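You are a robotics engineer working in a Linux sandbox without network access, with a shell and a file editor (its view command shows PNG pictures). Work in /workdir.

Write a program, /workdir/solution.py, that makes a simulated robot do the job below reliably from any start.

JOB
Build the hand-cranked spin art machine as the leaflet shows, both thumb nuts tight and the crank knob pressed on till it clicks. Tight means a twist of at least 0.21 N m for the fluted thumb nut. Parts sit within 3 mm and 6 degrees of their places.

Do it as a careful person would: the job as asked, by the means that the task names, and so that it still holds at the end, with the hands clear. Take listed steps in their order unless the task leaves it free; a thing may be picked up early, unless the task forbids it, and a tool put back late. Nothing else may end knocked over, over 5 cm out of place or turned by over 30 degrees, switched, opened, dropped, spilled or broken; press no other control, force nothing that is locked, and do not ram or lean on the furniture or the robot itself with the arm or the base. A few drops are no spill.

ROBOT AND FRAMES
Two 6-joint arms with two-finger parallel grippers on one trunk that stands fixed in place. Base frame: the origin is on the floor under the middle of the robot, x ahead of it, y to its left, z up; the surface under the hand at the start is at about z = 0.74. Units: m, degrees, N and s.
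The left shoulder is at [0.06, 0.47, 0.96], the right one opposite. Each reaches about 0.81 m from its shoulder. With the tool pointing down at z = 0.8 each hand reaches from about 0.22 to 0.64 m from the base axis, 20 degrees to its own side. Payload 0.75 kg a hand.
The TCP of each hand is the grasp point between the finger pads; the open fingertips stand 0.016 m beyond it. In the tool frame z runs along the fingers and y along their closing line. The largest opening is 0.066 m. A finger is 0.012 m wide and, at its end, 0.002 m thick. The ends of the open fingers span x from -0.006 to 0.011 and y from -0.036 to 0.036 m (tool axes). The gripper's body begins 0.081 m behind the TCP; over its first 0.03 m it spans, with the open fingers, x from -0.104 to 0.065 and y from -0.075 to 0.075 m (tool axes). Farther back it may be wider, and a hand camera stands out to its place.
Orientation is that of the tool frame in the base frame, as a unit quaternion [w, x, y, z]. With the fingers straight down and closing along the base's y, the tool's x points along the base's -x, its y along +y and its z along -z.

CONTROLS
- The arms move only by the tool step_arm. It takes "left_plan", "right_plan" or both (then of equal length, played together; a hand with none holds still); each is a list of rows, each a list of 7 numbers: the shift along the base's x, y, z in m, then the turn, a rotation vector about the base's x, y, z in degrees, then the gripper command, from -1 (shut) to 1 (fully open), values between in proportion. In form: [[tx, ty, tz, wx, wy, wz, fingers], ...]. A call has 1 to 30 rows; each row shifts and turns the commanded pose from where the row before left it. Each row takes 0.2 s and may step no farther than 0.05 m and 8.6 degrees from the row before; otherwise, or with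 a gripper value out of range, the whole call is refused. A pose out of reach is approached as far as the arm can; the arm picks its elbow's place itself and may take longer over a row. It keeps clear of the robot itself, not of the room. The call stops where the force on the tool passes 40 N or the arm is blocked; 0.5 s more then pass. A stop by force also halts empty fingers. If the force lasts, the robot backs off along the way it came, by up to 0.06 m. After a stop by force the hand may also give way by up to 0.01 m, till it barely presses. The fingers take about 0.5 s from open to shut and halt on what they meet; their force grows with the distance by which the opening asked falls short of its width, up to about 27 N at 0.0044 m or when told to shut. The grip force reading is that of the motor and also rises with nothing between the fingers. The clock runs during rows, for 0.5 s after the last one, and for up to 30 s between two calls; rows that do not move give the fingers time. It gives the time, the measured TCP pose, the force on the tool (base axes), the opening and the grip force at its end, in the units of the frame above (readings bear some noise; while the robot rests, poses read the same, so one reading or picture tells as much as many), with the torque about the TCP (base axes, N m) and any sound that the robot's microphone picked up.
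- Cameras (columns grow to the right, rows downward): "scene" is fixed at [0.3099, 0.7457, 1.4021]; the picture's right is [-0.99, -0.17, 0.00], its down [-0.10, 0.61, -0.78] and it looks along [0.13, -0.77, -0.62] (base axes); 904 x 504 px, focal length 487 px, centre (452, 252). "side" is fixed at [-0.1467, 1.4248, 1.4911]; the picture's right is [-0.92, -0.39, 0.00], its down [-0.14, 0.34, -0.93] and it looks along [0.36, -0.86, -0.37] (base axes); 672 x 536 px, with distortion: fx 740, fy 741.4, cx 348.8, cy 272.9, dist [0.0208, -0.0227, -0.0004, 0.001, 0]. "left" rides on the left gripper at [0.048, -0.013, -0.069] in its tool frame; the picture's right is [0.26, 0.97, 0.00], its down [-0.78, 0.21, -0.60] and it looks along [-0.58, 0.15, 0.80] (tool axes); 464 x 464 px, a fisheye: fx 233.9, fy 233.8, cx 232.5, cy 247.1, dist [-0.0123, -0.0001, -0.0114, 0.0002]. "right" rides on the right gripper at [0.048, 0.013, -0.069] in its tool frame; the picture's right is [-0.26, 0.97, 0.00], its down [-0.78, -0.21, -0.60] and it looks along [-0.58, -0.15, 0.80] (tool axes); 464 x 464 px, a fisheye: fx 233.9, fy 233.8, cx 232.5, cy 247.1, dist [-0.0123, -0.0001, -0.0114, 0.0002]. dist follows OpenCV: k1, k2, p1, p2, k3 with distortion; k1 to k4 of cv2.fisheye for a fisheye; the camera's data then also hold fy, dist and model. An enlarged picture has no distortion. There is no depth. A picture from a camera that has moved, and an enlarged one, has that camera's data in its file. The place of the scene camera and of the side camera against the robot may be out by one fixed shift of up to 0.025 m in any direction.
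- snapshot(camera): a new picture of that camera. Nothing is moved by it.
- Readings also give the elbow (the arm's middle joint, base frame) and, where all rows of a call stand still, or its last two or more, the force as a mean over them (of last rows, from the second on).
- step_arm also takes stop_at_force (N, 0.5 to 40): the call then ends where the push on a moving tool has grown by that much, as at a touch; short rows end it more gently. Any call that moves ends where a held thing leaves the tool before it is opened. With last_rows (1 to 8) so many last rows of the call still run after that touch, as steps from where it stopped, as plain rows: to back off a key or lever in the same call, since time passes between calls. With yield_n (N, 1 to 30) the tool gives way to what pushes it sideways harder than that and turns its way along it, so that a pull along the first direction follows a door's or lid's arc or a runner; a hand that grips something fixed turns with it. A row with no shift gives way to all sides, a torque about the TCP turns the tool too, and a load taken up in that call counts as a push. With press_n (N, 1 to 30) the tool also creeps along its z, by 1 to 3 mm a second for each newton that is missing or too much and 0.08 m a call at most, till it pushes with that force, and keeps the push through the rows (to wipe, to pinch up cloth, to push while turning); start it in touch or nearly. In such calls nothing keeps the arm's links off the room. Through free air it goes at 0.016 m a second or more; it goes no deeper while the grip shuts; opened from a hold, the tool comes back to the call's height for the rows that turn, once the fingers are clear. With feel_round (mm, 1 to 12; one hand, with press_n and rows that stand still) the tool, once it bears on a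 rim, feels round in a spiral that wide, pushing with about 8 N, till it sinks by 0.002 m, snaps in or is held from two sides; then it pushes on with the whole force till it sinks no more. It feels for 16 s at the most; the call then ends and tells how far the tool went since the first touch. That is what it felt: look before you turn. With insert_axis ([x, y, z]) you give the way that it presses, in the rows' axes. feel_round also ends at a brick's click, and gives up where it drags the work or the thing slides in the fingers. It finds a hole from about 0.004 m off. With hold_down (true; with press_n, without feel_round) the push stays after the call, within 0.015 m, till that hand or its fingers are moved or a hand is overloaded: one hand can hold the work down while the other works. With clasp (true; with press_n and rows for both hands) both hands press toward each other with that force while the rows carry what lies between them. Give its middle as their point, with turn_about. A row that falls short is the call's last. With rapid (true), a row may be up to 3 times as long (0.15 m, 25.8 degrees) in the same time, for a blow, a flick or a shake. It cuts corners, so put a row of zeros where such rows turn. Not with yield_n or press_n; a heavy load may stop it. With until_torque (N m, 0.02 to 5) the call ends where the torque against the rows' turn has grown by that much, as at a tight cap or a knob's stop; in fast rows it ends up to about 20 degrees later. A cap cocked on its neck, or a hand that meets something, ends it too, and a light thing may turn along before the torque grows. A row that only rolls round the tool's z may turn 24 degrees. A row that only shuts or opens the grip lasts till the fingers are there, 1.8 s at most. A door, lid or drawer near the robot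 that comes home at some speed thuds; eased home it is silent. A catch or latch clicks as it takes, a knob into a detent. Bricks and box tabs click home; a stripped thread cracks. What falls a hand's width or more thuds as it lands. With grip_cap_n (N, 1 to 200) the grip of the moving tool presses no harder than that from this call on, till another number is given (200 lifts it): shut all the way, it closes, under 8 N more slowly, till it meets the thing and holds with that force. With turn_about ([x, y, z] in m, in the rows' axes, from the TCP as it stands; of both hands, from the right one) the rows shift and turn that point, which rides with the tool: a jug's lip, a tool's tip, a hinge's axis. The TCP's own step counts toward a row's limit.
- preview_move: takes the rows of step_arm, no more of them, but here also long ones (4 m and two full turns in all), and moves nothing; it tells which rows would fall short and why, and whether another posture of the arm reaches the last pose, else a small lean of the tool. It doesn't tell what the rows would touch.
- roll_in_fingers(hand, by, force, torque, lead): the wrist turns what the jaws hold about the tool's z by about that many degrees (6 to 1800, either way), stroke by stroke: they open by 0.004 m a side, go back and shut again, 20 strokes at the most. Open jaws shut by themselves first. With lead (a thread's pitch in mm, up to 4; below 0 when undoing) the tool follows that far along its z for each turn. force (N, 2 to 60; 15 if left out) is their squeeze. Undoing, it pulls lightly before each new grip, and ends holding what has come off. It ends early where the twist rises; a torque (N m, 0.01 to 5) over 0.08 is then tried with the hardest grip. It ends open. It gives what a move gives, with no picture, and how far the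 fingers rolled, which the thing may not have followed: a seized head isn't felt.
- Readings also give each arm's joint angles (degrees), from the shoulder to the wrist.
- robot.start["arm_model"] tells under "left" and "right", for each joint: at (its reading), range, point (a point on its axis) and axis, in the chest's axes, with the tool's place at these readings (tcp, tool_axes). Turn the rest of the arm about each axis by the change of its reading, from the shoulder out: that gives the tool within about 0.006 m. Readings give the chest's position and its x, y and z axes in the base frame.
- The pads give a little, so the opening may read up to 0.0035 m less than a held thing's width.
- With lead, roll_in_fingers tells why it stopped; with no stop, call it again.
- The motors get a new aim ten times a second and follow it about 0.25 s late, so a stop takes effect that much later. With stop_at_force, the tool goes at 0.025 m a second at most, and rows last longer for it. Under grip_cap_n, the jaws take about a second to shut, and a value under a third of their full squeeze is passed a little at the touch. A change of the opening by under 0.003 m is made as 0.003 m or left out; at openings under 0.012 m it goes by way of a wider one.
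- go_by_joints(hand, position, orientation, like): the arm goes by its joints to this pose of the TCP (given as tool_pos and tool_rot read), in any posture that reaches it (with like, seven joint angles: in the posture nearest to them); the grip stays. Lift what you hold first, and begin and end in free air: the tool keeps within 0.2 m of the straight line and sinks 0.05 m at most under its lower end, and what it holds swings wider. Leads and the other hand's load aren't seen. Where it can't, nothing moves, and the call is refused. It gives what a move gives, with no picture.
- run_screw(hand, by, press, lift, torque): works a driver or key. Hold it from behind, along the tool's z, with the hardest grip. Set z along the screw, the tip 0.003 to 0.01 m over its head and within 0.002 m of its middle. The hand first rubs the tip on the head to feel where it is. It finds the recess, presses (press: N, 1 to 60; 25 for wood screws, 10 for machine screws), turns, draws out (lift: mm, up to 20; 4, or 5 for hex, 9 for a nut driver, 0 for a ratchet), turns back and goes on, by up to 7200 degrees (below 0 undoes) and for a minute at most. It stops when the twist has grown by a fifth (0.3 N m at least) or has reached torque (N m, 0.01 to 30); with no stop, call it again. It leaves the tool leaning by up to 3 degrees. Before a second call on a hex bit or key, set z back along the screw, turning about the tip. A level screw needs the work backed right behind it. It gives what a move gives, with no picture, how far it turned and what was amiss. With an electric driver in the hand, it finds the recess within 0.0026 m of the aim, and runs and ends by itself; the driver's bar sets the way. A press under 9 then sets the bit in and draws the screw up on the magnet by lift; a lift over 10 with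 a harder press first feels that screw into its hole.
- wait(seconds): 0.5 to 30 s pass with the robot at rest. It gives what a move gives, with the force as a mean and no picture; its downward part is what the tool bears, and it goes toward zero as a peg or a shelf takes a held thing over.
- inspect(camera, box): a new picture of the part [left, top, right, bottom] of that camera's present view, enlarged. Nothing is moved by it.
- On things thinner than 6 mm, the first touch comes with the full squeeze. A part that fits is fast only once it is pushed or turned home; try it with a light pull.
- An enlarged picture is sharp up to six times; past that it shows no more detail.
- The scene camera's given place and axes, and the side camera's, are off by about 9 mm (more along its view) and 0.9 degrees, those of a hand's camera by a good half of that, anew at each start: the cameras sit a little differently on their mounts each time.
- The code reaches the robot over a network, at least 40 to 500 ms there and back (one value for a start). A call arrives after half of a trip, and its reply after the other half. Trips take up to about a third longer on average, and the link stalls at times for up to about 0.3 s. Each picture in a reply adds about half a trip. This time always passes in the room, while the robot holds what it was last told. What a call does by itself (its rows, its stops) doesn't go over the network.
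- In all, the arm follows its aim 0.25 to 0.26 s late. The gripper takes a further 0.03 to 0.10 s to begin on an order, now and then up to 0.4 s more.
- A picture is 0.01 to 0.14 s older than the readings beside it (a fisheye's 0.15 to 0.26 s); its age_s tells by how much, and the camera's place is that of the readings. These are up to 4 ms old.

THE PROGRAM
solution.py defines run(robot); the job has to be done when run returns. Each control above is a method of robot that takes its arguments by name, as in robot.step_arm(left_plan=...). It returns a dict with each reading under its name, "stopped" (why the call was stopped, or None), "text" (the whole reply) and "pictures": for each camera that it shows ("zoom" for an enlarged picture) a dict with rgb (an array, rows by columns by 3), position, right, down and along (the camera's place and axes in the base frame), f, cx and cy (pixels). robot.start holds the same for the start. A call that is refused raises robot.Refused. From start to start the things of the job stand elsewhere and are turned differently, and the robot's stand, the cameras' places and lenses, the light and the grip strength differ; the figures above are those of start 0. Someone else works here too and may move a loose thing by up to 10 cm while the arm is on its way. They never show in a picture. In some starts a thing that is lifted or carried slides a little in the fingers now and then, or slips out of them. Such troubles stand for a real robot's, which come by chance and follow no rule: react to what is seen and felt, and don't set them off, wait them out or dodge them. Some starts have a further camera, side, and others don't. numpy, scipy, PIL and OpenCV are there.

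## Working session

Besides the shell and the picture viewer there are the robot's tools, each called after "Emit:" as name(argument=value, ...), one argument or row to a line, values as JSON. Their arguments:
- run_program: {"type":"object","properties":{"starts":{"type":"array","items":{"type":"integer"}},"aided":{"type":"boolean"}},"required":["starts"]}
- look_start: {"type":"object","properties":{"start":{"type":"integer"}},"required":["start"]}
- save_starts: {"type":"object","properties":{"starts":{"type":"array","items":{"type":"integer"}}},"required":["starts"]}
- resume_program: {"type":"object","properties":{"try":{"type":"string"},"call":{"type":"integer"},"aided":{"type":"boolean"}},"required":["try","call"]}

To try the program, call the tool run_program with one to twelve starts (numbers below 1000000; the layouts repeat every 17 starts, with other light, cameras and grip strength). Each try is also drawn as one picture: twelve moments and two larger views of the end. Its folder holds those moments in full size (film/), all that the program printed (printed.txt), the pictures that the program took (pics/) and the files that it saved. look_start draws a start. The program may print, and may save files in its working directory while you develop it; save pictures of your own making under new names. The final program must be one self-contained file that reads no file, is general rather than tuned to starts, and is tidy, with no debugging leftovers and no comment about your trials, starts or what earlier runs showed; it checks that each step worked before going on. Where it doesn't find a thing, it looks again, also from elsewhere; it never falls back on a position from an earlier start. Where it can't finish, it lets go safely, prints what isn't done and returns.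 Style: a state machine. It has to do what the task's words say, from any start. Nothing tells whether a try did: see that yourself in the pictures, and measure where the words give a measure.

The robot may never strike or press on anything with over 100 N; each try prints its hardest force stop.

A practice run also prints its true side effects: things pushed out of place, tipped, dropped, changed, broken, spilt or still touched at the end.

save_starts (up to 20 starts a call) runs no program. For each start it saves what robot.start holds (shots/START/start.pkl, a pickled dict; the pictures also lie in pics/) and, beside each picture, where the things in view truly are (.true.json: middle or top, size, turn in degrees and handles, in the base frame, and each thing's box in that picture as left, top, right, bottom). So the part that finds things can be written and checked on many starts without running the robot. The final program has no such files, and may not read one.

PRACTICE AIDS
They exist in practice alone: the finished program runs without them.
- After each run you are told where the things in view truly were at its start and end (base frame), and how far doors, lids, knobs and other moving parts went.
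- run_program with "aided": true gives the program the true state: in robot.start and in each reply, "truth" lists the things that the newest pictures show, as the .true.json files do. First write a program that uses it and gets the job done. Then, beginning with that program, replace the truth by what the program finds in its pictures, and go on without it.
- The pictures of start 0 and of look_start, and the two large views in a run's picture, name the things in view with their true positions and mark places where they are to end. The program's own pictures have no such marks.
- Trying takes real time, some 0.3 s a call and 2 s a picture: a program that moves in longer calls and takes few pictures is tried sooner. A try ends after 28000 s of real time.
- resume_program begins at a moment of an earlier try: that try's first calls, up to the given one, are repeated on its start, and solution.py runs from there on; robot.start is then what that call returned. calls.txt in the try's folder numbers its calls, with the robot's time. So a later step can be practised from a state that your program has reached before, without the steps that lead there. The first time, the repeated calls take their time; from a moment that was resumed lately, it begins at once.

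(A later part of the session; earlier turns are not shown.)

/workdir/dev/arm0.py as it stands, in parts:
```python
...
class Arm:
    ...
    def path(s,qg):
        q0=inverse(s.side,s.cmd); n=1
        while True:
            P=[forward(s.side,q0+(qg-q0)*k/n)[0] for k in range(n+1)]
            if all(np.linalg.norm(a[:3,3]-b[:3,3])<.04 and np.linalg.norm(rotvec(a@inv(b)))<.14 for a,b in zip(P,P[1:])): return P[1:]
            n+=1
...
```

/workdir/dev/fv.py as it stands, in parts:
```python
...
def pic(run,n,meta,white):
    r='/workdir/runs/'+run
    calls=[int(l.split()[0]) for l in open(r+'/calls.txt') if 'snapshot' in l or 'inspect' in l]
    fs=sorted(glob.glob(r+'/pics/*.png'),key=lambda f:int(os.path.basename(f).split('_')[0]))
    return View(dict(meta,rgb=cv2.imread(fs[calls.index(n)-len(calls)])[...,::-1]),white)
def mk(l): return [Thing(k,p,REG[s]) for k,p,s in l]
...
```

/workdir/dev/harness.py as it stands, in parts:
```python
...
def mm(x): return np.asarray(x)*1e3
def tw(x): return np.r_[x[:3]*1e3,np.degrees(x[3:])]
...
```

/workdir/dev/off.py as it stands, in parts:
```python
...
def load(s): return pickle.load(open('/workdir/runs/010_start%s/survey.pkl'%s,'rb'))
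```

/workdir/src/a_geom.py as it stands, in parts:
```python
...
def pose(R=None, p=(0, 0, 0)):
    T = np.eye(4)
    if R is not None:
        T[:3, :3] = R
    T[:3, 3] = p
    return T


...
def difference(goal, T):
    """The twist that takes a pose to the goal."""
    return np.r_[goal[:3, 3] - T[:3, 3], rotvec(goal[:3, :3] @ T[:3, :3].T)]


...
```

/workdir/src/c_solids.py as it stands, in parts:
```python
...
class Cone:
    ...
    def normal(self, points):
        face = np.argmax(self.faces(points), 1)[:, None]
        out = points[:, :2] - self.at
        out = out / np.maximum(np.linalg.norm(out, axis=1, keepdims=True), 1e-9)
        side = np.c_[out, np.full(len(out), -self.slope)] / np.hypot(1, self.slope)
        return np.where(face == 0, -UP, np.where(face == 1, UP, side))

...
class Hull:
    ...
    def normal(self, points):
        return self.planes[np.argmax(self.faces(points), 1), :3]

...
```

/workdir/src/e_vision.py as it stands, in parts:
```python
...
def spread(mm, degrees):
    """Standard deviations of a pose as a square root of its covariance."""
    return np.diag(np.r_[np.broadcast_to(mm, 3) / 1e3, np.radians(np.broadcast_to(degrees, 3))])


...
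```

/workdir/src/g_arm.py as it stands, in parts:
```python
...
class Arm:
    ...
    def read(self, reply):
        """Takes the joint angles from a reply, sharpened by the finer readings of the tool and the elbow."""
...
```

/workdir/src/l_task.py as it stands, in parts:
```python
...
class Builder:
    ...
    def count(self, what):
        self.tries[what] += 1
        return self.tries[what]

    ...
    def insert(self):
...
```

View /workdir/dev/m.png

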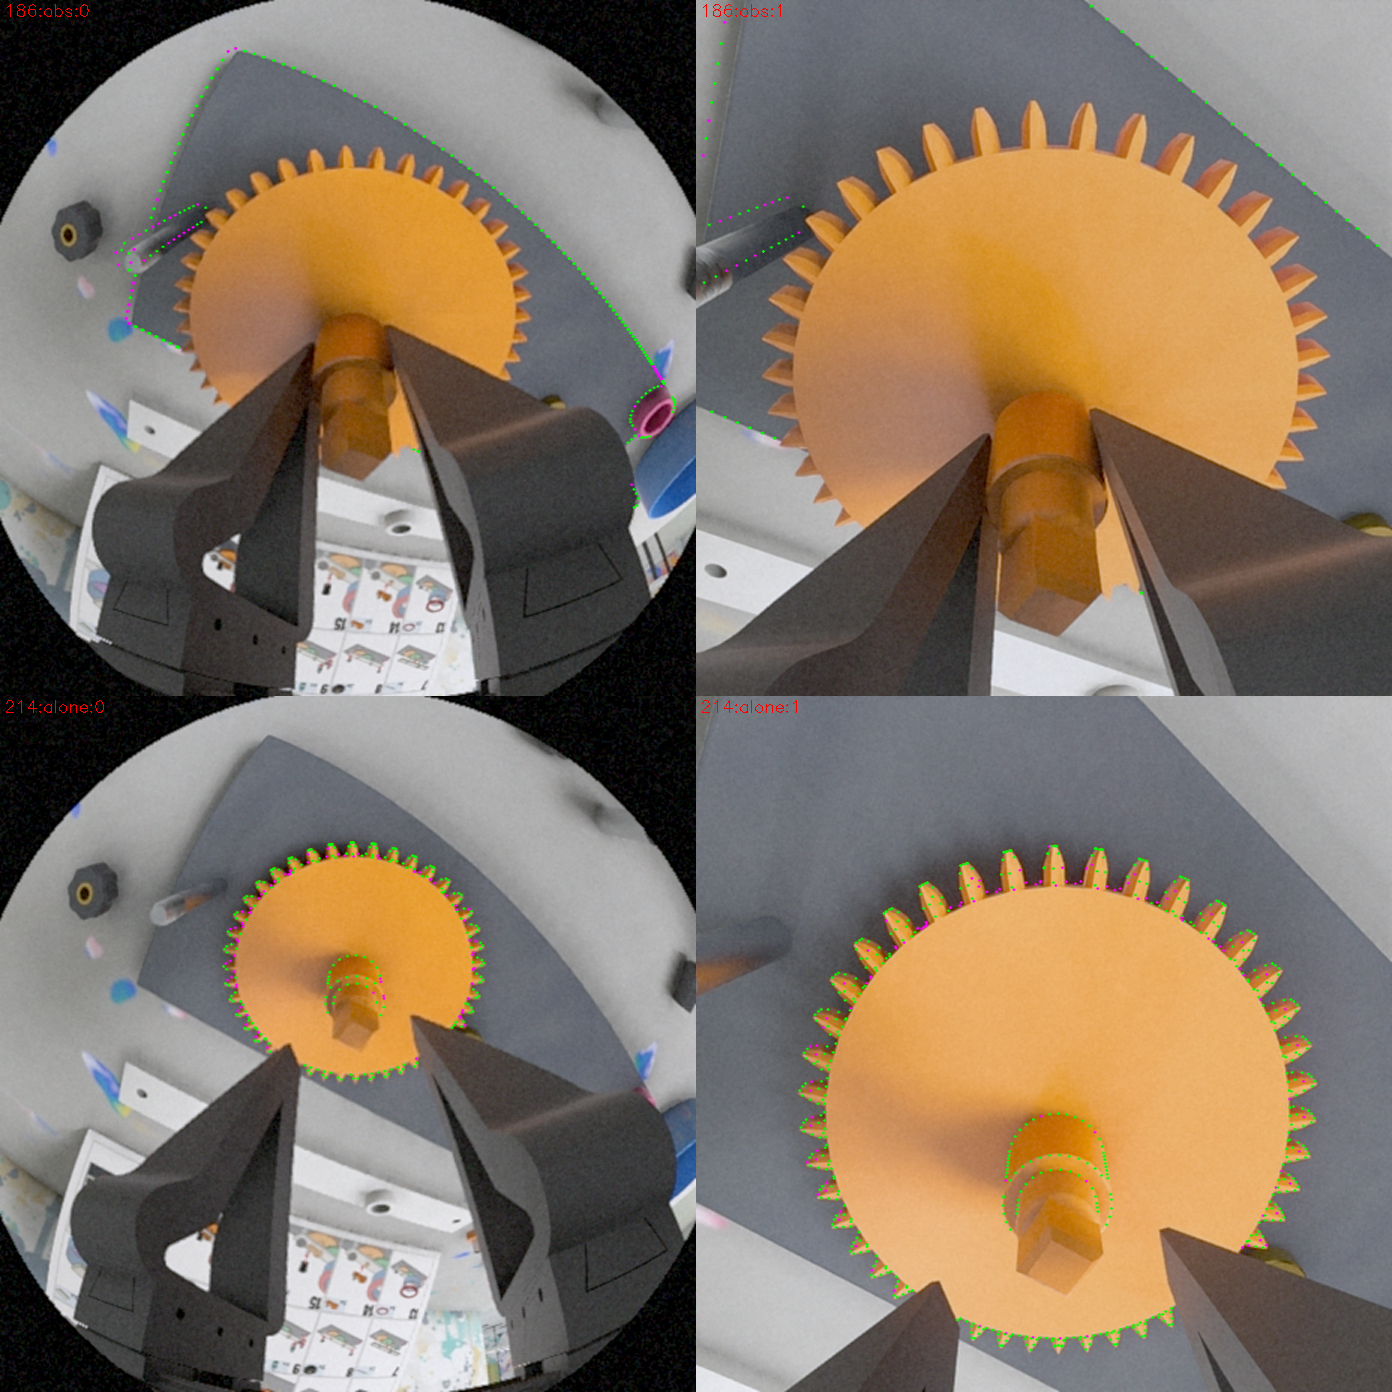

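```bash
cd /workdir; cat src/e_vision.py src/i_world.py
```

```text
from d_parts import *


# ---------------------------------------------------------------- fitting shapes to the edges in pictures

TABLE_Z = 0.74
INDEPENDENT_EDGES = 20
HUES = {"orange": (25, 11), "yellow": (54, 11), "brass": (42, 14), "green": (135, 20), "teal": (175, 14),
        "blue": (213, 16), "purple": (275, 20), "pink": (338, 12), "red": (357, 10)}
GREYS = {"table": 1.0, "white": 1.3, "paper": 1.6, "slate": 0.42, "black": 0.27, "steel": 0.0}
COLOURS = [None, *GREYS, *HUES]
SHADE = np.array([0.0, *GREYS.values(), *[0.0] * len(HUES)])


def hue_sat_value(rgb):
    hsv = cv2.cvtColor(rgb.astype(np.float32).reshape(-1, 1, 3), cv2.COLOR_RGB2HSV).reshape(rgb.shape)
    return hsv[..., 0], hsv[..., 1] * hsv[..., 2] / (hsv[..., 2] + 12), hsv[..., 2]


def likeness(colour, hue, sat):
    """How well hues and saturations suit a colour, from 0 to 1."""
    if colour in HUES:
        middle, width = HUES[colour]
        off = np.abs((hue - middle + 180) % 360 - 180) / width
        return np.clip(2 - off, 0, 1) * np.clip((sat - 0.17) / 0.2, 0, 1)
    return np.clip((0.55 - sat) / 0.25, 0, 1)


class View:
    """One picture with its lens, rid of its colour cast."""

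    def __init__(self, picture, white=None):
        rgb = np.asarray(picture["rgb"], np.float32)
        if white is None:
            some = rgb[:len(rgb) // 2:3, ::3].reshape(-1, 3)
            _, sat, value = hue_sat_value(some)
            some = np.vstack([some[(sat < 0.3) & (value > 70) & (value < 245)], np.ones(3)])
            white = np.median(some / some.mean(1, keepdims=True), 0).astype(np.float32)
        self.rgb, self.white = rgb / white, white
        self.size = np.array(self.rgb.shape[1::-1])
        self.f = np.array([picture["f"], picture.get("fy", picture["f"])])
        self.middle = np.array([picture["cx"], picture["cy"]]) - 0.5
        u, _, vt = np.linalg.svd(np.array([picture["right"], picture["down"], picture["along"]]).T)
        self.given = pose(u @ vt, picture["position"])
        self.fisheye = picture.get("model") == "fisheye"
        self.angles = np.linspace(0, 1.45, 3000)
        if self.fisheye:
            self.radii = self.angles * np.polyval([*picture["dist"][::-1], 1], self.angles ** 2)

    def project(self, points):
        if not self.fisheye:
            return points[:, :2] / np.maximum(points[:, 2:], 1e-4) * self.f + self.middle
        off = np.maximum(np.linalg.norm(points[:, :2], axis=1), 1e-9)
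        radius = np.interp(np.arctan2(off, points[:, 2]), self.angles, self.radii)
        return points[:, :2] * (radius / off)[:, None] * self.f + self.middle

    def rays(self, pixels):
        flat = (np.asarray(pixels, float) - self.middle) / self.f
        radius = np.maximum(np.linalg.norm(flat, axis=1), 1e-9)
        angle = np.interp(radius, self.radii, self.angles) if self.fisheye else np.arctan(radius)
        return np.c_[flat * (np.sin(angle) / radius)[:, None], np.cos(angle)]

    def shows(self, pixels, margin=3.0):
        inside = ((pixels >= margin) & (pixels <= self.size - 1 - margin)).all(1)
        if self.fisheye:
            inside &= np.linalg.norm(pixels - self.middle, axis=1) < 1.05 * self.f[0] - margin
        return inside

    def sample(self, pixels):
        return cv2.remap(self.rgb, pixels.astype(np.float32), None, cv2.INTER_CUBIC, borderMode=cv2.BORDER_REPLICATE)


class Thing:
    def __init__(self, kind, at=None, shape=None):
        self.kind, self.shape, self.pose = kind, shape or SHAPES[kind], at
        self.seat, self.doubted, self.score, self.square = None, False, 0.0, 0.0

    @property
    def middle(self):
        return apply(self.pose, self.shape.centre)

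    @property
    def points(self):
        return apply(self.pose, self.shape.points)

    def correct(self, twist):
        self.pose = twisted(self.pose, twist)


def hand_things(hand, opening):
    """The fingers and the palm."""
    return [*(Thing("finger", hand @ shift(y=side * opening / 2), FINGERS[side]) for side in (-1, 1)),
            Thing("palm", hand, PALM)]


def cast(things, eye, rays):
    """For rays from the eye: the distance, colour number, normal and index of the thing that each meets first."""
    down = rays[:, 2] < -1e-3
    depth = np.where(down, (TABLE_Z - 0.0005 - eye[2]) / np.minimum(rays[:, 2], -1e-3), FAR)
    colour, normal, owner = down.astype(int), np.tile(UP, (len(rays), 1)), np.full(len(rays), -1)
    for k, thing in enumerate(things):
        R = thing.pose[:3, :3]
        near = near_sphere(eye, rays, apply(thing.pose, thing.shape.centre), thing.shape.radius)
        if not len(near):
            continue
        local_eye, local = (eye - thing.pose[:3, 3]) @ R, rays[near] @ R
        for solid in thing.shape.solids:
            close = near_sphere(local_eye, local, solid.body.centre, solid.body.radius)
            if not len(close):
                continue
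            met, t, normals = solid.hit(local_eye, local[close])
            index = near[close[met]]
            first = t < depth[index]
            index = index[first]
            depth[index], normal[index], owner[index] = t[first], normals[first] @ R.T, k
            colour[index] = COLOURS.index(solid.colour)
    return depth, colour, normal, owner


class Edges:
    """Points on the edges of some things that a view should show, with the colours on both sides."""

    def __init__(self, view, camera, subjects, things, spacing=5.0, most=260):
        self.view = view
        eye, back = camera[:3, 3], inv(camera)
        found = [np.zeros((0, 7))]
        for k, thing in enumerate(subjects):
            local_eye = apply(inv(thing.pose), eye)
            away = np.linalg.norm(thing.shape.centre - local_eye)
            step = max(spacing * away / view.f[0], thing.shape.radius / 50)
            outline = thing.shape.outline(local_eye, step)
            found.append(np.c_[apply(thing.pose, outline[:, :3]), outline[:, 3:] @ thing.pose[:3, :3].T,
                               np.full(len(outline), k)])
        found = np.vstack(found)
        seen = apply(back, found[:, :3])
        found = found[view.shows(view.project(seen)) & (seen[:, 2] > 0.01)]
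        to = found[:, :3] - eye
        away = np.linalg.norm(to, axis=1)
        found = found[cast(things, eye, to / away[:, None])[0] > away - 2e-4]
        pixels = view.project(apply(back, found[:, :3]))
        along = view.project(apply(back, found[:, :3] + 1e-4 * found[:, 3:6])) - pixels
        across = np.c_[-along[:, 1], along[:, 0]] / np.maximum(np.linalg.norm(along, axis=1), 1e-9)[:, None]
        probes = np.vstack([pixels + offset * across for offset in (-2.5, -0.1, 0.1, 2.5)])
        depth, colour, normal, _ = (x.reshape(4, len(found), *x.shape[1:])
                                    for x in cast(things, eye, view.rays(probes) @ camera[:3, :3].T))
        bends = (normal[:-1] * normal[1:]).sum(-1)
        jumps = np.abs(np.diff(depth, axis=0)) > 0.004
        plain = (colour[0] == colour[1]) & (colour[2] == colour[3]) & (colour > 0).all(0)
        border = colour[1] != colour[2]
        crease = ~border & ((bends[1] < 0.85) | jumps[1]) & (bends[0] > 0.8) & (bends[2] > 0.8)
        shade = SHADE[colour[1:3]] * (0.72 + 0.28 * normal[1:3, :, 2])
        contrast = np.log((shade[1] + 1e-3) / (shade[0] + 1e-3)) * (shade > 0).all(0)
        faint = border & (shade > 0).all(0) & (np.abs(contrast) < 0.14)
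        keep = []
        for k in range(len(subjects)):
            own = np.flatnonzero(plain & (border | crease) & ~faint & (found[:, 6] == k))
            keep.append(own[np.linspace(0, len(own) - 1, min(len(own), most)).astype(int)])
        keep = np.concatenate(keep)
        self.points, self.owner = found[keep, :3], found[keep, 6].astype(int)
        self.pixels, self.across = pixels[keep], across[keep]
        self.before, self.after, self.border = colour[1][keep], colour[2][keep], border[keep]
        self.rises = np.sign(contrast[keep]) * self.border
        moved = [view.project(apply(back, self.points + 1e-5 * axis)) for axis in np.eye(3)]
        self.gain = np.stack([((m - self.pixels) * self.across).sum(1) / 1e-5 for m in moved], 1)
        self.slack = np.hypot(1.1, 0.00025 * np.linalg.norm(self.gain, axis=1))

    def search(self, reach):
        """Looks across each edge. Gives how well each half-pixel step suits it, and the exact offsets."""
        steps = np.arange(-2 * int(reach) - 7, 2 * int(reach) + 8) / 2
        where = self.pixels[:, None] + steps[None, :, None] * self.across[:, None]
        beside = 0.8 * self.across[:, None, ::-1] * [1, -1]
        rgb = np.clip(sum(self.view.sample(where + k * beside) for k in (-1, 0, 1)) / 3, 0, 255)
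        change = rgb[:, 2:] - rgb[:, :-2]
        light = change @ np.array([0.3, 0.59, 0.11], np.float32)
        slope = np.sqrt(light ** 2 + 0.15 * ((change - light[..., None]) ** 2).sum(-1))
        left, mid, right = slope[:, 3:-5], slope[:, 4:-4], slope[:, 5:-3]
        hue, sat, value = hue_sat_value(rgb)
        fits = []
        for colours, part in ((self.before, np.s_[1:-9]), (self.after, np.s_[9:-1])):
            fit = np.ones_like(mid)
            for c in np.unique(colours):
                rows = colours == c
                fit[rows] = likeness(COLOURS[c], hue[rows, part], sat[rows, part])
            fits.append(0.04 + 0.96 * fit)
        ratio = np.log((value[:, 9:-1] + 8) / (value[:, 1:-9] + 8))
        order = np.where(self.rises[:, None] == 0, 1, np.clip(0.1 + self.rises[:, None] * ratio / 0.08, 0.04, 1))
        floor = np.where(self.border, 0.05, 0.025)[:, None] * value[:, 5:-5] + 1.5
        strength = mid ** 2 / (mid ** 2 + floor ** 2)
        strength = strength * np.minimum(1, (mid / np.maximum(ndimage.maximum_filter1d(mid, 13), 1e-6)) ** 2 * 1.5)
        shown = self.view.shows(where[:, 5:-5].reshape(-1, 2), 2).reshape(mid.shape)
        between = np.clip(0.25 * (left - right) / np.minimum(left - 2 * mid + right, -1e-6), -0.3, 0.3)
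        return (mid >= left) * (mid > right) * shown * strength * fits[0] * fits[1] * order, steps[5:-5] + between


def spread(mm, degrees):
    """Standard deviations of a pose as a square root of its covariance."""
    return np.diag(np.r_[np.broadcast_to(mm, 3) / 1e3, np.radians(np.broadcast_to(degrees, 3))])


def vote(score, J, limit):
    """A coarse search along the directions in which the prediction is least sure. Gives the step and its grain."""
    u, s, vt = np.linalg.svd(J, full_matrices=False)
    sway = s / np.sqrt(len(J))
    count = int(min((sway > 1.0).sum(), 3))
    if count == 0:
        return np.zeros(J.shape[1]), 1.5
    grain = max(1.2, np.prod(5.2 * sway[:count]) ** (1 / count) / (17, 34, 17)[count - 1], *sway[count:count + 1] * 0.7)
    grids = [np.arange(-int(2.6 * w / grain), int(2.6 * w / grain) + 1) * grain / w for w in sway[:count]]
    tries = np.stack(np.meshgrid(*grids), -1).reshape(-1, count)
    tries = tries[(tries ** 2).sum(1) <= 2.9 ** 2]
    rows = np.linspace(0, len(J) - 1, min(len(J), 300)).astype(int)
    wide = np.minimum(ndimage.gaussian_filter1d(score[rows], 2 * grain, mode="constant") * 5 * grain, 1)
    index = np.rint(2 * tries @ (u[rows, :count] * s[:count]).T + score.shape[1] // 2).astype(int)
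    total = wide[np.arange(len(rows)), np.clip(index, 0, score.shape[1] - 1)].mean(1)
    return tries[np.argmax(total - limit * (tries ** 2).sum(1))] @ vt[:count], 1.3 * grain


class Fit:
    """Moves the camera and the subjects till their edges lie on those in the views, which share one camera pose.

    The root spans the twists that are deemed possible: six rows for the camera, then six for each subject.
    The riders are things that move with the camera."""

    def __init__(self, views, camera, subjects, things, root, rounds=4, start=0.0, riders=()):
        self.camera, self.subjects, self.root, self.sway = camera, subjects, root, 0.0
        self.value, self.covariance = np.zeros(root.shape[1]), np.eye(root.shape[1])
        self.support, self.count = np.zeros(len(subjects)), np.zeros(len(subjects))
        self.advance(self.value + start)
        grain = 1.5
        for turn in range(rounds):
            scene = things + [Thing(rider.kind, self.camera @ inv(camera) @ rider.pose, rider.shape) for rider in riders]
            edges = [e for e in (Edges(view, self.camera, subjects, scene) for view in views) if len(e.points)]
            if sum(len(e.points) for e in edges) < 6:
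                return
            J = np.vstack([self.columns(e) for e in edges]) @ root
            self.sway = np.percentile(np.linalg.norm(J, axis=1), 90)
            reach = 3 + 2 * grain if turn else np.clip(3 * self.sway, 5, 70)
            score, offset = (np.vstack(part) for part in zip(*(e.search(reach) for e in edges)))
            step = np.zeros(len(self.value))
            if not turn:
                step, grain = vote(score, J, 0.004)
            best = np.argsort(-score, axis=1)[:, :8]
            score, offset = np.take_along_axis(score, best, 1), np.take_along_axis(offset, best, 1)
            trust = np.concatenate([np.where(e.border, 1.0, 0.5) for e in edges])
            owner = np.concatenate([e.owner for e in edges])
            self.count = np.bincount(owner, trust, len(subjects))
            share = trust * np.minimum(INDEPENDENT_EDGES / self.count[owner], 1)
            for width in np.geomspace(grain, max(grain / 2.5, 0.6), 8):
                miss = offset - (J @ step)[:, None]
                near = score * np.exp(-0.5 * (miss / width) ** 2)
                weight = near / (near.sum(1, keepdims=True) + 0.15) * share[:, None] / (0.5 + 0.4 * width) ** 2
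                information = J.T @ (J * weight.sum(1)[:, None]) + np.eye(len(step))
                step += np.linalg.solve(information, J.T @ (weight * miss).sum(1) - self.value - step)
            self.advance(step)
            self.covariance = np.linalg.inv(information)
            slack = np.concatenate([e.slack for e in edges])[:, None]
            match = np.minimum((score * np.exp(-0.5 * ((offset - (J @ step)[:, None]) / slack) ** 2)).max(1) * 2, 1)
            self.support = np.bincount(owner, match * trust, len(subjects)) / np.maximum(self.count, 1)
            moved = np.sqrt(np.mean((J @ step) ** 2))
            if moved < 0.4 and grain < 1.6:
                return
            grain = max(grain / 2, 1.0, min(moved / 4, 4))

    @property
    def overall(self):
        return self.support @ self.count / max(self.count.sum(), 20)

    def columns(self, edges):
        """How far each edge point moves across its edge for each twist."""
        J = np.zeros((len(edges.points), len(self.subjects) + 1, 6))
        origins = np.array([thing.pose[:3, 3] for thing in self.subjects])[edges.owner]
        J[:, 0] = -np.c_[edges.gain, np.cross(edges.points - self.camera[:3, 3], edges.gain)]
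        J[np.arange(len(J)), edges.owner + 1] = np.c_[edges.gain, np.cross(edges.points - origins, edges.gain)]
        return J.reshape(len(J), -1)

    def advance(self, step):
        self.value += step
        twists = (self.root @ step).reshape(-1, 6)
        self.camera = twisted(self.camera, twists[0])
        for thing, twist in zip(self.subjects, twists[1:]):
            thing.correct(twist)


def fit_alone(views, camera, thing, things, root, rounds=4):
    """Fits one thing from a known camera pose."""
    return Fit(views, camera, [thing], [thing, *(t for t in things if t is not thing)], np.vstack([0 * root, root]), rounds)
from h_find import *


# ---------------------------------------------------------------- what is known of the things on the table

KIT = {**dict.fromkeys(KEY_COLOURS, 1), "bush": 3, "pillar": 2, "nut": 2}
SMALL = ("bush", "pillar", "nut", "knob", "crank arm", "spindle gear")
LOPSIDED = ("bridge", "knob", "crank arm")
DECK = Shape([Solid(None, block(770, 833, 356, 1220))])
LEAFLET_STAND = Shape([Solid(None, block(0, 3, 480, 260, (0, 135)))])
TABLE_LOW, TABLE_HIGH = np.array([-0.25, -0.7]), np.array([0.5, 0.7])


def on_table(thing):
    """How far off a part may be that was found on the table."""
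    wide = 3 + 50 * thing.shape.radius
    return spread([wide, wide, 0.3], [0.3, 0.3, {"nut": 15, "spindle gear": 10}.get(thing.kind, 4 if wide > 6 else 8)])


class World:
    def __init__(self, robot):
        self.belief = Belief()
        self.arms = {side: Arm(robot, side, self.belief) for side in SIDES}
        self.things = [Thing("deck", shift(), DECK)]
        self.base = self.leaflet = None
        self.fallen = set()

    @property
    def certain(self):
        return [thing for thing in self.things if not thing.doubted]

    def scene(self, arm):
        return self.certain + arm.own_things()

    def loose(self, kind):
        return [thing for thing in self.things if thing.kind == kind and thing.seat is None and not thing.doubted]

    def missing(self):
        kinds = [thing.kind for thing in self.certain]
        kinds += [arm.held.kind for arm in self.arms.values() if arm.held]
        return [kind for kind, count in KIT.items() if kinds.count(kind) < count]

    def add(self, thing, root):
        self.things.append(thing)
        self.belief.reset(thing, root)

    def observe(self, arm, views, subjects):
        """Learns from a fit of the subjects and gives those that fit. What is seated rides with the base."""
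        seen = self.belief.observe(arm, views, subjects, self.certain) if subjects else []
        for thing in self.things:
            if thing.seat is not None and thing in seen:
                thing.seat = inv(self.base.pose) @ thing.pose
            elif thing.seat is not None:
                thing.pose = self.base.pose @ thing.seat
        return seen

    def look(self, arm):
        """Takes a picture, learns from the loose things in it and doubts those that it should show but doesn't."""
        view = arm.picture()
        near = [thing for thing in self.certain if thing.seat is None and view.shows(arm.pixels(thing.points)).mean() > 0.25
                and np.linalg.norm(thing.middle - arm.camera[:3, 3]) < 0.38 + thing.shape.radius]
        seen = self.observe(arm, [view], [thing for thing in near if thing is self.base])
        parts = [thing for thing in near if thing.kind in KIT]
        seen += self.observe(arm, [view], parts)
        for thing in parts:
            if thing not in seen:
                again = Thing(thing.kind, thing.pose)
                others = [other for other in self.scene(arm) if other is not thing]
                fit = fit_alone([view], arm.camera, again, others, on_table(thing))
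                if fit.count[0] >= 20 and fit.overall > GOOD_FIT + 0.1:
                    thing.pose = again.pose
                    self.belief.reset(thing, on_table(thing) / 2)
                thing.doubted = fit.count[0] >= 20 and fit.overall < GOOD_FIT - 0.1
        return seen

    def confirm(self, arm, part, points):
        """Takes a close look at these points of a loose part. Tells whether it is there, and learns how it lies."""
        views = [arm.view, arm.close_up(points)]
        others = [thing for thing in self.scene(arm) if thing is not part]
        if part.kind in LOPSIDED:
            about = part.middle if part.kind != "bridge" else part.pose[:3, 3]
            tries = [Thing(part.kind, pose(rot_z(angle), about) @ shift(*-about) @ part.pose) for angle in (0, 180)]
            scores = [fit_alone(views, arm.camera, thing, others, on_table(thing)).overall for thing in tries]
            if scores[1] > max(scores[0] + 0.03, GOOD_FIT):
                part.pose, part.doubted = tries[1].pose, False
                self.belief.reset(part, on_table(part) / 2)
        part.doubted = part.doubted or not self.observe(arm, views, [part])
        return not part.doubted

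    def find_square(self, arm, gear):
        """Finds how the square end of a gear's shaft is turned. Tells whether that worked."""
        tries = [Thing("square", gear.pose @ pose(rot_z(angle)), SQUARES[gear.kind]) for angle in range(0, 90, 15)]
        view, others = arm.close_up(tries[0].points), [thing for thing in self.scene(arm) if thing is not gear]
        fit = max((fit_alone([view], arm.camera, thing, others, spread(1, [0.3, 0.3, 6])) for thing in tries),
                  key=lambda fit: fit.overall)
        gear.square = yaw(inv(gear.pose) @ fit.subjects[0].pose)
        return fit.overall > GOOD_FIT

    def check_hold(self, arm, views):
        """Measures how the part sits in the fingers. Tells whether that worked."""
        hand, part, things = arm.hand, arm.held, self.scene(arm)
        axes = np.kron(np.eye(2), hand[:3, :3])
        axes[:3, 3:] = np.cross(hand[:3, :3].T, part.pose[:3, 3] - apply(hand, PAD)).T
        for root in (spread([2, 0.7, 2], [1.5, 3, 2.5]), spread([5, 1, 5], [3, 10, 6])):
            again = Thing(part.kind, part.pose)
            part.score = fit_alone(views, arm.camera, again, [t for t in things if t is not part], axes @ root, 5).overall
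            if part.score > GOOD_FIT:
                arm.grasp = inv(again.pose) @ hand
                return True
        return False

    def settle(self):
        """After a touch the base may have shifted, and what is seated with it."""
        self.belief.loosen(self.base, spread([0.7, 0.7, 0], [0, 0, 0.2]))
        for thing in self.certain:
            if thing.seat is not None:
                self.belief.tie(thing, self.base, spread(0.5, [0.3, 0.3, 0.2 if thing.kind == "bridge" else 4]))

    def find_base(self, arm):
        view = arm.picture()
        root = np.hstack([np.vstack([spread(3, 2.5), np.zeros((6, 6))]),
                          np.vstack([np.zeros((6, 6)), spread([6, 6, 0.3], [0.1, 0.1, 3])])])
        for at in Scan(view, arm.camera, self.scene(arm)).bases():
            base = Thing("base", at)
            if Fit([view], arm.camera, [base], self.things + [base], root, 6, riders=arm.own_things()).overall > 0.6:
                self.base = base
                self.add(base, spread([15, 15, 0.3], [0.1, 0.1, 3]))
                return bool(self.observe(arm, [view], [base]))
        return False

    def find_leaflet(self, arm):
        """The leaflet stands somewhere behind the base. It is in the way, and its drawings are not parts."""
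        tries = [Thing("leaflet", pose(rot_z(-90), self.base.pose[:3, 3] + (0.235, y, 0))) for y in np.arange(-0.3, 0.31, 0.06)]
        fits = [fit_alone([arm.view], arm.camera, thing, self.scene(arm), spread([25, 25, 0.5], [0.5, 0.5, 5]), 5)
                for thing in tries]
        best = max(fits, key=lambda fit: fit.overall * (fit.count[0] > 80))
        if best.overall > 0.82 and best.count[0] > 80:
            self.leaflet = best.subjects[0]
            stand = Thing("stand", self.leaflet.pose, LEAFLET_STAND)
            self.things = [thing for thing in self.things if thing.kind not in KIT
                           or LEAFLET_STAND.distance(apply(inv(stand.pose), thing.middle[None]) * [1, 1, 0])[0] > 0]
            self.things += [self.leaflet, stand]

    def discover(self, arm, kinds):
        """Searches the newest picture for parts of these kinds, the large ones first. Gives those found."""
        if {"nut", "knob", "pillar"} & set(kinds):
            kinds = {"nut", "knob", "pillar", *kinds}
        found, close_ups = [], []
        for small in (False, True):
            group = [kind for kind in KIT if kind in kinds and (kind in SMALL) == small]
            scan = Scan(arm.view, arm.camera, self.scene(arm)) if group else None
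            offers = [self.examine(arm, scan, kind, guesses, close_ups)
                      for kind in group for guesses in scan.candidates(kind, kind in self.fallen)]
            for thing in sorted(filter(None, offers), key=lambda thing: -thing.score):
                rivals = [other for other in self.certain if overlapping(thing, other)]
                if all(other.kind in KIT and other.seat is None and other.score < thing.score - 0.1 for other in rivals):
                    self.things = [other for other in self.things if other not in rivals]
                    self.add(thing, on_table(thing))
                    found.append(thing)
        if found:
            self.observe(arm, [arm.view, *close_ups], found)
        missing = self.missing()
        self.things = [thing for thing in self.things if not thing.doubted or thing.kind in missing]
        return found

    def examine(self, arm, scan, kind, guesses, close_ups):
        """The best of some guesses as a thing, if its edges are where they should be."""
        things, offers = self.scene(arm), []
        for at in guesses:
            thing = Thing(kind, at)
            place = (thing.middle - self.base.pose[:3, 3])[:2]
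            if scan.in_sight(thing) < 0.75 or (place < TABLE_LOW).any() or (place > TABLE_HIGH).any():
                continue
            thing.score = fit_alone([arm.view], arm.camera, thing, things, on_table(thing)).overall
            if kind in SMALL and thing.score > 0.5:
                inside = apply(inv(arm.camera), thing.points)
                if not any(view.shows(view.project(inside)).all() for view in close_ups):
                    close_ups.append(arm.close_up(thing.points))
                view = max(close_ups, key=lambda view: view.shows(view.project(inside)).mean())
                thing.score = fit_alone([view], arm.camera, thing, things, on_table(thing) / 2).overall
            if thing.score > 0.82 and scan.stands_out(thing) if KEY_COLOURS[kind] == "white" else thing.score > GOOD_FIT:
                offers.append(thing)
        return max(offers, key=lambda thing: thing.score, default=None)


def overlapping(a, b):
    if np.linalg.norm(a.middle - b.middle) > a.shape.radius + b.shape.radius:
        return False
    return any(np.mean(one.shape.distance(apply(inv(one.pose), other.points)) < -0.001) > 0.08
               or one.shape.distance(apply(inv(one.pose), other.middle[None]))[0] < -0.001 for one, other in ((a, b), (b, a))) \
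        or np.linalg.norm(a.middle - b.middle) < 0.008 + 0.3 * min(a.shape.radius, b.shape.radius) * (a.kind == b.kind)
```

```bash
cd /workdir; export OMP_NUM_THREADS=1; cat > dev/t35.py <<'EOF'
import sys; sys.path.insert(0,'/workdir/dev')
from fv import *
for run,ns in (('012_start11',range(0,70)),('017_start11',(83,116,151,186,214,238,338,381,415,492))):
    F=pickle.load(open('runs/%s/fits.pkl'%run,'rb'))
    for f in F:
        if f['n'] in ns and f['tag']=='obs' and f['sub'][0][0]=='base':
            try: V=[pic(run,*v) for v in f['views']]
            except Exception as e: continue
            sub=mk(f['sub']); th=mk(f['things']); rid=[t for t in th if t.kind in('finger','palm') or t.pose[2,3]>.78]; th=[t for t in th if t not in rid]
            fits=[Fit(V,f['camera'],sub,th+sub,np.vstack([spread(3,.8),np.zeros((6,6))]),6,st,rid) for st in np.vstack([np.zeros(6),np.random.default_rng(0).normal(0,.7,(6,6))])]
            b=max(fits,key=lambda x:x.overall); p=sub[0].pose
            print(f['n'],'L' if f['camera'][1,3]>p[1,3] else 'R',mm(p[:3,3]),'%.1f'%yaw(p),'%.2f -> %.2f'%(Fit(V,f['camera'],sub,th+sub,np.vstack([spread(.01,.001),np.zeros((6,6))]),1,0,rid).overall,b.overall),'base moves',tw(difference(f['camera']@inv(b.camera)@p,p)),int(b.count[0]))
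EOF
python3 dev/t35.py; grep -n "mount\|base:" runs/012_start11/log.txt | head -14 | cut -c1-120
```

```text
8 L [384.47  53.38 740.04] -90.8 0.87 -> 0.88 base moves [ 0.02 -0.    0.11  0.02  0.03 -0.02] 260
11 L [384.62  52.63 740.04] -90.9 0.93 -> 0.93 base moves [-0.05 -0.06  0.04 -0.02  0.03 -0.08] 260
14 L [384.71  52.12 740.04] -90.5 0.89 -> 0.90 base moves [ 0.   -0.16  0.09  0.02  0.16  0.01] 260
20 R [379.75  45.84 740.04] -91.0 0.84 -> 0.85 base moves [0.03 0.12 0.26 0.12 0.03 0.01] 260
23 R [381.21  45.13 740.04] -89.9 0.78 -> 0.84 base moves [-0.56  0.83  0.82  0.2   0.05  0.17] 260
26 R [380.75  44.92 740.03] -90.0 0.68 -> 0.90 base moves [0.17 6.7  0.12 0.46 0.12 0.28] 260
29 R [381.76  45.11 740.03] -89.5 0.72 -> 0.82 base moves [ 0.65  6.98 -1.77  0.25  0.08  0.37] 260
48 R [382.31  44.65 740.13] -89.4 0.81 -> 0.89 base moves [-1.11  5.    1.66  0.34  0.13  0.28] 99
53 L [382.66  45.02 740.17] -89.5 0.88 -> 0.90 base moves [ 0.79  0.39 -0.07 -0.07  0.01 -0.04] 260
57 L [382.91  46.66 740.12] -89.4 0.62 -> 0.81 base moves [ 3.98 -1.1  -0.46  0.21 -0.2   1.18] 124
63 L [384.1   47.76 740.22] -89.6 0.94 -> 0.94 base moves [ 1.16  0.01 -2.11  0.19 -0.02 -0.04] 132
66 L [384.28  47.64 740.22] -89.7 0.94 -> 0.95 base moves [ 0.03  0.03 -0.2  -0.18 -0.04 -0.13] 115
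83 R [384.97  48.11 740.11] -89.7 0.94 -> 0.94 base moves [-0.19  0.18  0.17 -0.01  0.03 -0.02] 275
116 L [384.65  49.11 740.07] -89.8 0.97 -> 0.97 base moves [-0.08  0.02  0.11  0.02  0.03  0.03] 275
151 L [384.32  49.16 740.07] -89.7 0.97 -> 0.98 base moves [-0.07  0.05 -0.01  0.07  0.04 -0.01] 279
186 R [384.48  49.59 740.1 ] -89.7 0.85 -> 0.87 base moves [-0.11  3.09 -0.16 -0.03  0.01  0.08] 372
214 R [384.42  49.29 740.09] -89.7 0.86 -> 0.88 base moves [-0.03 -0.65 -0.49 -0.11 -0.15  0.  ] 363
238 R [384.11  48.95 740.14] -89.7 0.82 -> 0.85 base moves [-0.02  3.56 -0.06  0.   -0.03  0.01] 437
338 R [384.31  48.41 740.15] -89.7 0.78 -> 0.78 base moves [ 0.05 -0.93 -0.14 -0.06 -0.06 -0.04] 260
381 R [385.05  48.26 740.31] -89.7 0.53 -> 0.69 base moves [ 1.01 -4.69 -1.09 -0.6  -0.04 -0.28] 186
415 R [385.28  48.58 740.37] -89.7 0.57 -> 0.81 base moves [ 5.01  0.45  5.94  0.04 -0.11 -0.15] 167
492 L [385.5   49.61 740.36] -89.7 0.48 -> 0.59 base moves [ 3.51  2.79  0.05 -0.36 -0.41 -0.78] 183
2:7 8s   mount True
3:8 8s   obs l d [ 2.3  0.1 -3.2  0.5 -0.8 -0.2] base:88
4:11 13s   obs l d [ 0.1  0.1 -0.2 -0.1 -0.1  0.1] base:93
5:14 18s   obs l d [-0.5  0.4  0.  -0.1 -0.1  0.5] base:89
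6:19 26s   mount True
7:20 26s   obs r d [-5.6 14.7 -3.  -0.6 -2.3 -2.3] base:85
8:23 31s   obs r d [ 4.6  0.2  0.4  0.3 -0.6  0.7] base:80
9:26 36s   obs r d [ 0.4 -1.5 -1.  -0.3  0.4 -0.1] base:68
11:29 39s   obs r d [ 0.8  0.4 -0.3  0.2 -0.2  0.3] base:73
21:48 61s   obs r d [ 0.4 -0.2 -0.1 -0.1 -0.  -0.1] base:81
25:53 68s   obs l d [-0.6 -0.6 -0.2 -0.1  0.1 -0.3] base:89
29:57 73s   obs l d [ 0.4  1.   0.2  0.1  0.  -0.1] base:63
35:63 83s   obs l d [-0.2 -0.1  0.8 -0.3  0.  -0. ] base:95
41:66 90s   obs l d [-0.3  0.4 -0.4  0.2  0.1  0.1] base:94
```

```bash
cd /workdir; export OMP_NUM_THREADS=1; cat dev/viz.py; S=1.5 C=2 python3 dev/fv.py 012_start11 20:obs:0 23:obs:0 26:obs:0 29:obs:0 2>&1 | tail -3
```

```text
import sys; sys.path[:0]=['/workdir/src','/workdir/dev']
from e_vision import *
import pickle
np.set_printoptions(precision=2,suppress=True,linewidth=200)
def overlay(view,camera,subjects,things,scale=2,gamma=.7,spacing=4):
    im=(255*(np.clip(view.rgb,0,255)/255)**gamma).astype(np.uint8)
    im=cv2.resize(im,None,fx=scale,fy=scale,interpolation=cv2.INTER_CUBIC)
    e=Edges(view,camera,subjects,things,spacing=spacing,most=2000) if subjects else None
    if e and len(e.points):
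        sc,off=e.search(3); m=(sc*np.exp(-.5*(off/e.slack[:,None])**2)).max(1)
        for p,k in zip(e.pixels,m):
            q=((p+.5)*scale-.5)*16
            cv2.circle(im,(int(q[0]),int(q[1])),12,(0,255,0) if k>.3 else (255,0,255),-1,cv2.LINE_AA,4)
    return im
def sheet(ims,cols,path='/workdir/dev/m.png'):
    h=max(i.shape[0] for i in ims); w=max(i.shape[1] for i in ims)
    out=np.zeros((h*((len(ims)+cols-1)//cols),w*cols,3),np.uint8)
    for k,i in enumerate(ims): out[k//cols*h:k//cols*h+i.shape[0],k%cols*w:k%cols*w+i.shape[1]]=i
    cv2.imwrite(path,out[...,::-1])
def tpose(t): return pose(rot_z(t['yaw']),(*t['centre'][:2],t['foot_top_z'][0]))
def truth(L):
    tr=L[0]['r']['truth']; return tr['things'] if isinstance(tr,dict) else tr
```

View /workdir/dev/m.png

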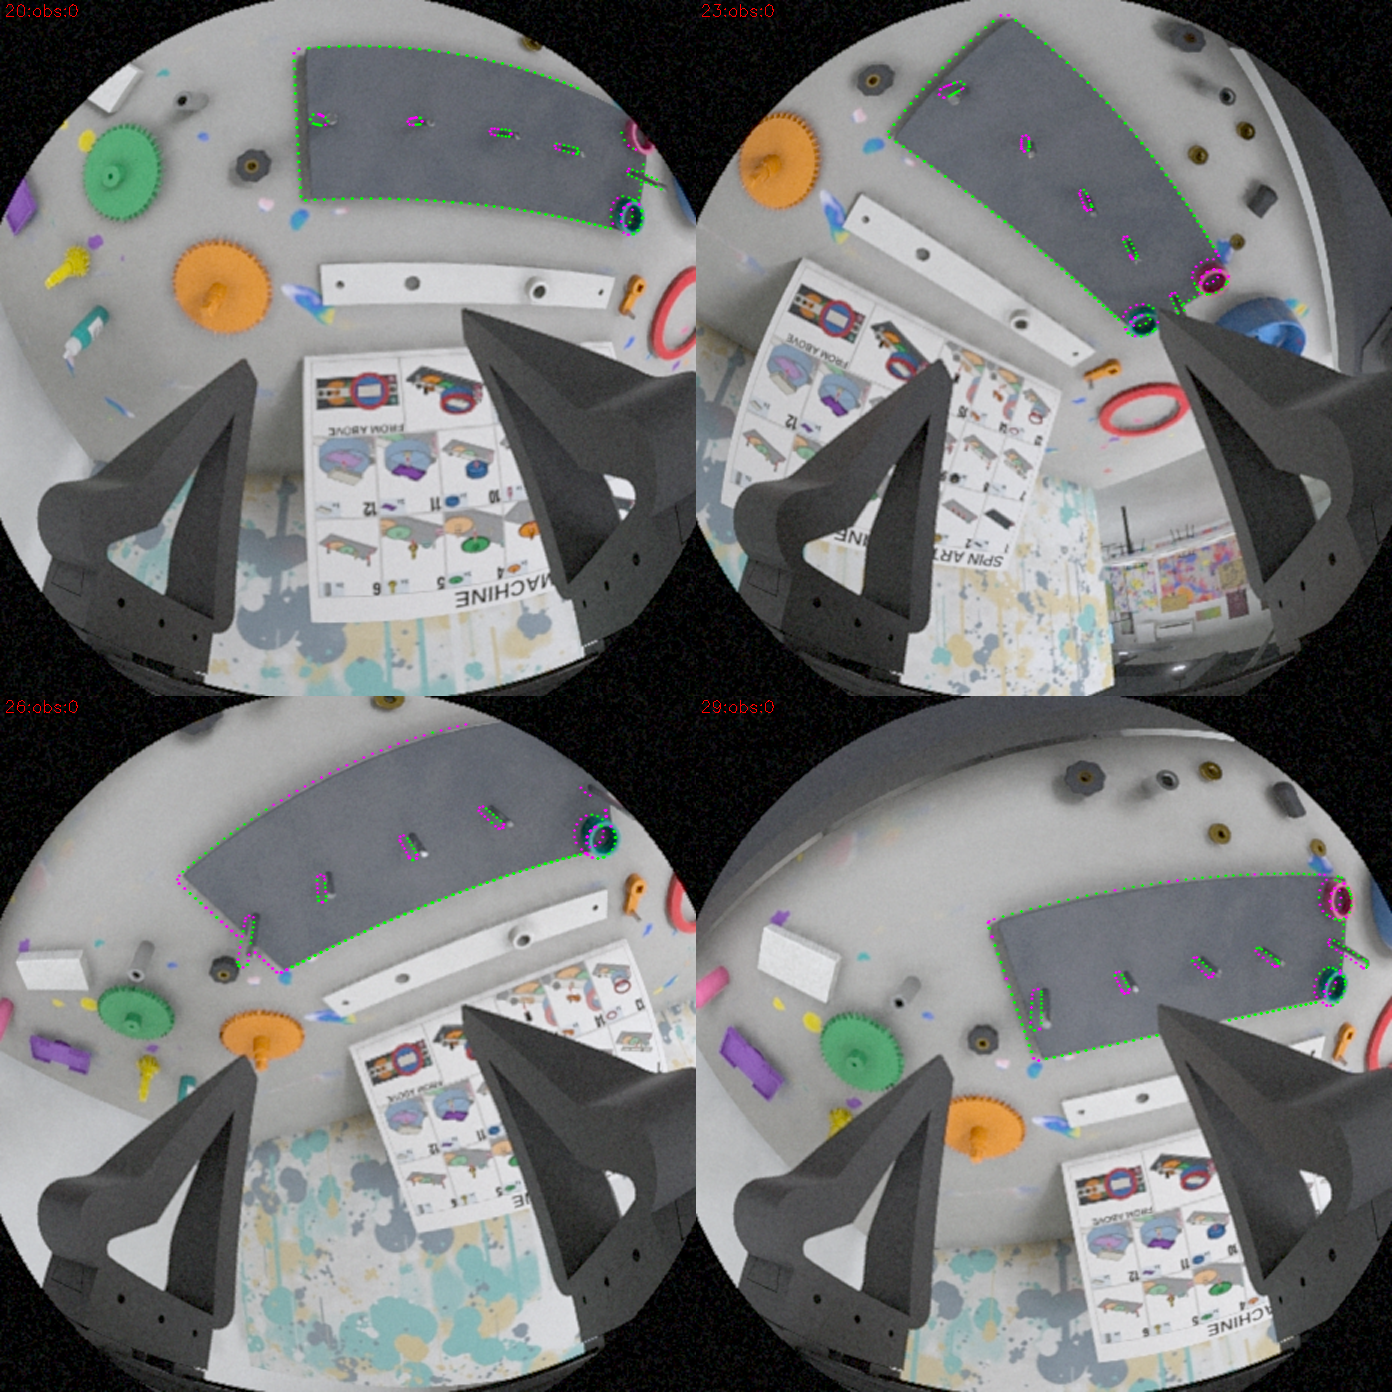

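```bash
cd /workdir; export OMP_NUM_THREADS=1; python3 - <<'EOF'
p='src/e_vision.py'; s=open(p).read()
s=s.replace('''def vote(score, J, limit):''','''def rarity(edges, owner, count):
    """Weights for edge points: the few that fix a direction count for more than the many along a straight edge."""
    points, gain = (np.vstack([getattr(e, name) for e in edges]) for name in ("points", "gain"))
    gain = gain / np.maximum(np.linalg.norm(gain, axis=1, keepdims=True), 1e-9)
    weight = np.ones(len(points))
    for k in range(count):
        own = owner == k
        if own.sum() > 12:
            arm = points[own] - points[own].mean(0)
            J = np.c_[gain[own], np.cross(arm, gain[own]) / np.sqrt((arm ** 2).sum(1).mean())]
            leverage = (J @ np.linalg.inv(J.T @ J + 0.01 * len(J) * np.eye(6)) * J).sum(1)
            weight[own] = np.minimum(leverage / leverage.mean(), 3)
    return weight


def vote(score, J, trust):''')
s=s.replace('''    total = wide[np.arange(len(rows)), np.clip(index, 0, score.shape[1] - 1)].mean(1)
    return tries[np.argmax(total - limit * (tries ** 2).sum(1))]''','''    total = wide[np.arange(len(rows)), np.clip(index, 0, score.shape[1] - 1)] @ trust[rows] / trust[rows].sum()
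    return tries[np.argmax(total - 0.004 * (tries ** 2).sum(1))]''')
s=s.replace('''            step = np.zeros(len(self.value))
            if not turn:
                step, grain = vote(score, J, 0.004)
''','''            owner = np.concatenate([e.owner for e in edges])
            trust = np.concatenate([np.where(e.border, 1.0, 0.5) for e in edges]) * rarity(edges, owner, len(subjects))
            step = np.zeros(len(self.value))
            if not turn:
                step, grain = vote(score, J, trust)
''')
s=s.replace('''            trust = np.concatenate([np.where(e.border, 1.0, 0.5) for e in edges])
            owner = np.concatenate([e.owner for e in edges])
            self.count''','''            self.count''')
open(p,'w').write(s)
EOF
sed -i 's/spread(3,.8)/spread(4,1.)/' dev/t35.py; python3 dev/t35.py | cut -d' ' -f1,2,6- 
```

```text
8 L 740.04] -90.8 0.86 -> 0.86 base moves [ 0.   -0.08  0.05  0.05  0.05 -0.02] 260
11 L 740.04] -90.9 0.92 -> 0.93 base moves [-0.08 -0.09  0.15 -0.02  0.06 -0.08] 250
14 L 740.04] -90.5 0.88 -> 0.89 base moves [ 0.03 -0.28  0.22  0.04  0.25  0.04] 259
20 R 740.04] -91.0 0.81 -> 0.85 base moves [ 0.11  0.1   1.44  0.37  0.12 -0.06] 259
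23 R 740.04] -89.9 0.73 -> 0.80 base moves [-0.66  0.5   1.95  0.37  0.25  0.16] 259
26 R 740.03] -90.0 0.59 -> 0.89 base moves [ 0.51  6.77 -0.04  0.24  0.23  0.11] 259
29 R 740.03] -89.5 0.71 -> 0.83 base moves [ 0.54  6.91 -1.75  0.08  0.1   0.33] 260
48 R 740.13] -89.4 0.77 -> 0.88 base moves [-0.08  6.45 -0.08  0.31  0.07  0.34] 99
53 L 740.17] -89.5 0.90 -> 0.91 base moves [ 0.74  0.4  -0.1  -0.1   0.05 -0.05] 257
57 L 740.12] -89.4 0.61 -> 0.85 base moves [ 3.91 -1.06 -0.57  0.28 -0.16  1.19] 124
63 L 47.76 740.22] -89.6 0.94 -> 0.95 base moves [ 1.28 -0.14 -2.25  0.18  0.01 -0.06] 136
66 L 740.22] -89.7 0.94 -> 0.95 base moves [ 0.01  0.14 -0.44 -0.27  0.08 -0.16] 112
83 R 740.11] -89.7 0.93 -> 0.93 base moves [-0.2   0.18  0.18 -0.03  0.03 -0.02] 271
116 L 740.07] -89.8 0.94 -> 0.95 base moves [-0.09  0.03  0.16  0.02  0.02  0.04] 266
151 L 740.07] -89.7 0.97 -> 0.98 base moves [-0.07  0.04  0.05  0.04  0.04 -0.  ] 276
186 R 740.1 ] -89.7 0.83 -> 0.88 base moves [-0.13  3.11 -0.21 -0.04 -0.02  0.09] 362
214 R 740.09] -89.7 0.80 -> 0.83 base moves [-0.03 -0.57 -0.5  -0.11 -0.17  0.  ] 356
238 R 740.14] -89.7 0.81 -> 0.84 base moves [-0.03  3.57 -0.01  0.01 -0.05  0.01] 427
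338 R 740.15] -89.7 0.71 -> 0.78 base moves [-0.11 -0.19  2.17  0.55  0.17  0.04] 260
381 R 740.31] -89.7 0.52 -> 0.66 base moves [ 0.75 -4.4  -1.06 -0.72  0.03 -0.21] 186
415 R 740.37] -89.7 0.54 -> 0.80 base moves [4.98 0.62 6.83 0.14 0.13 0.06] 229
492 L 49.61 740.36] -89.7 0.52 -> 0.70 base moves [ 3.84  3.69  0.38 -0.48 -0.32 -0.68] 178
```

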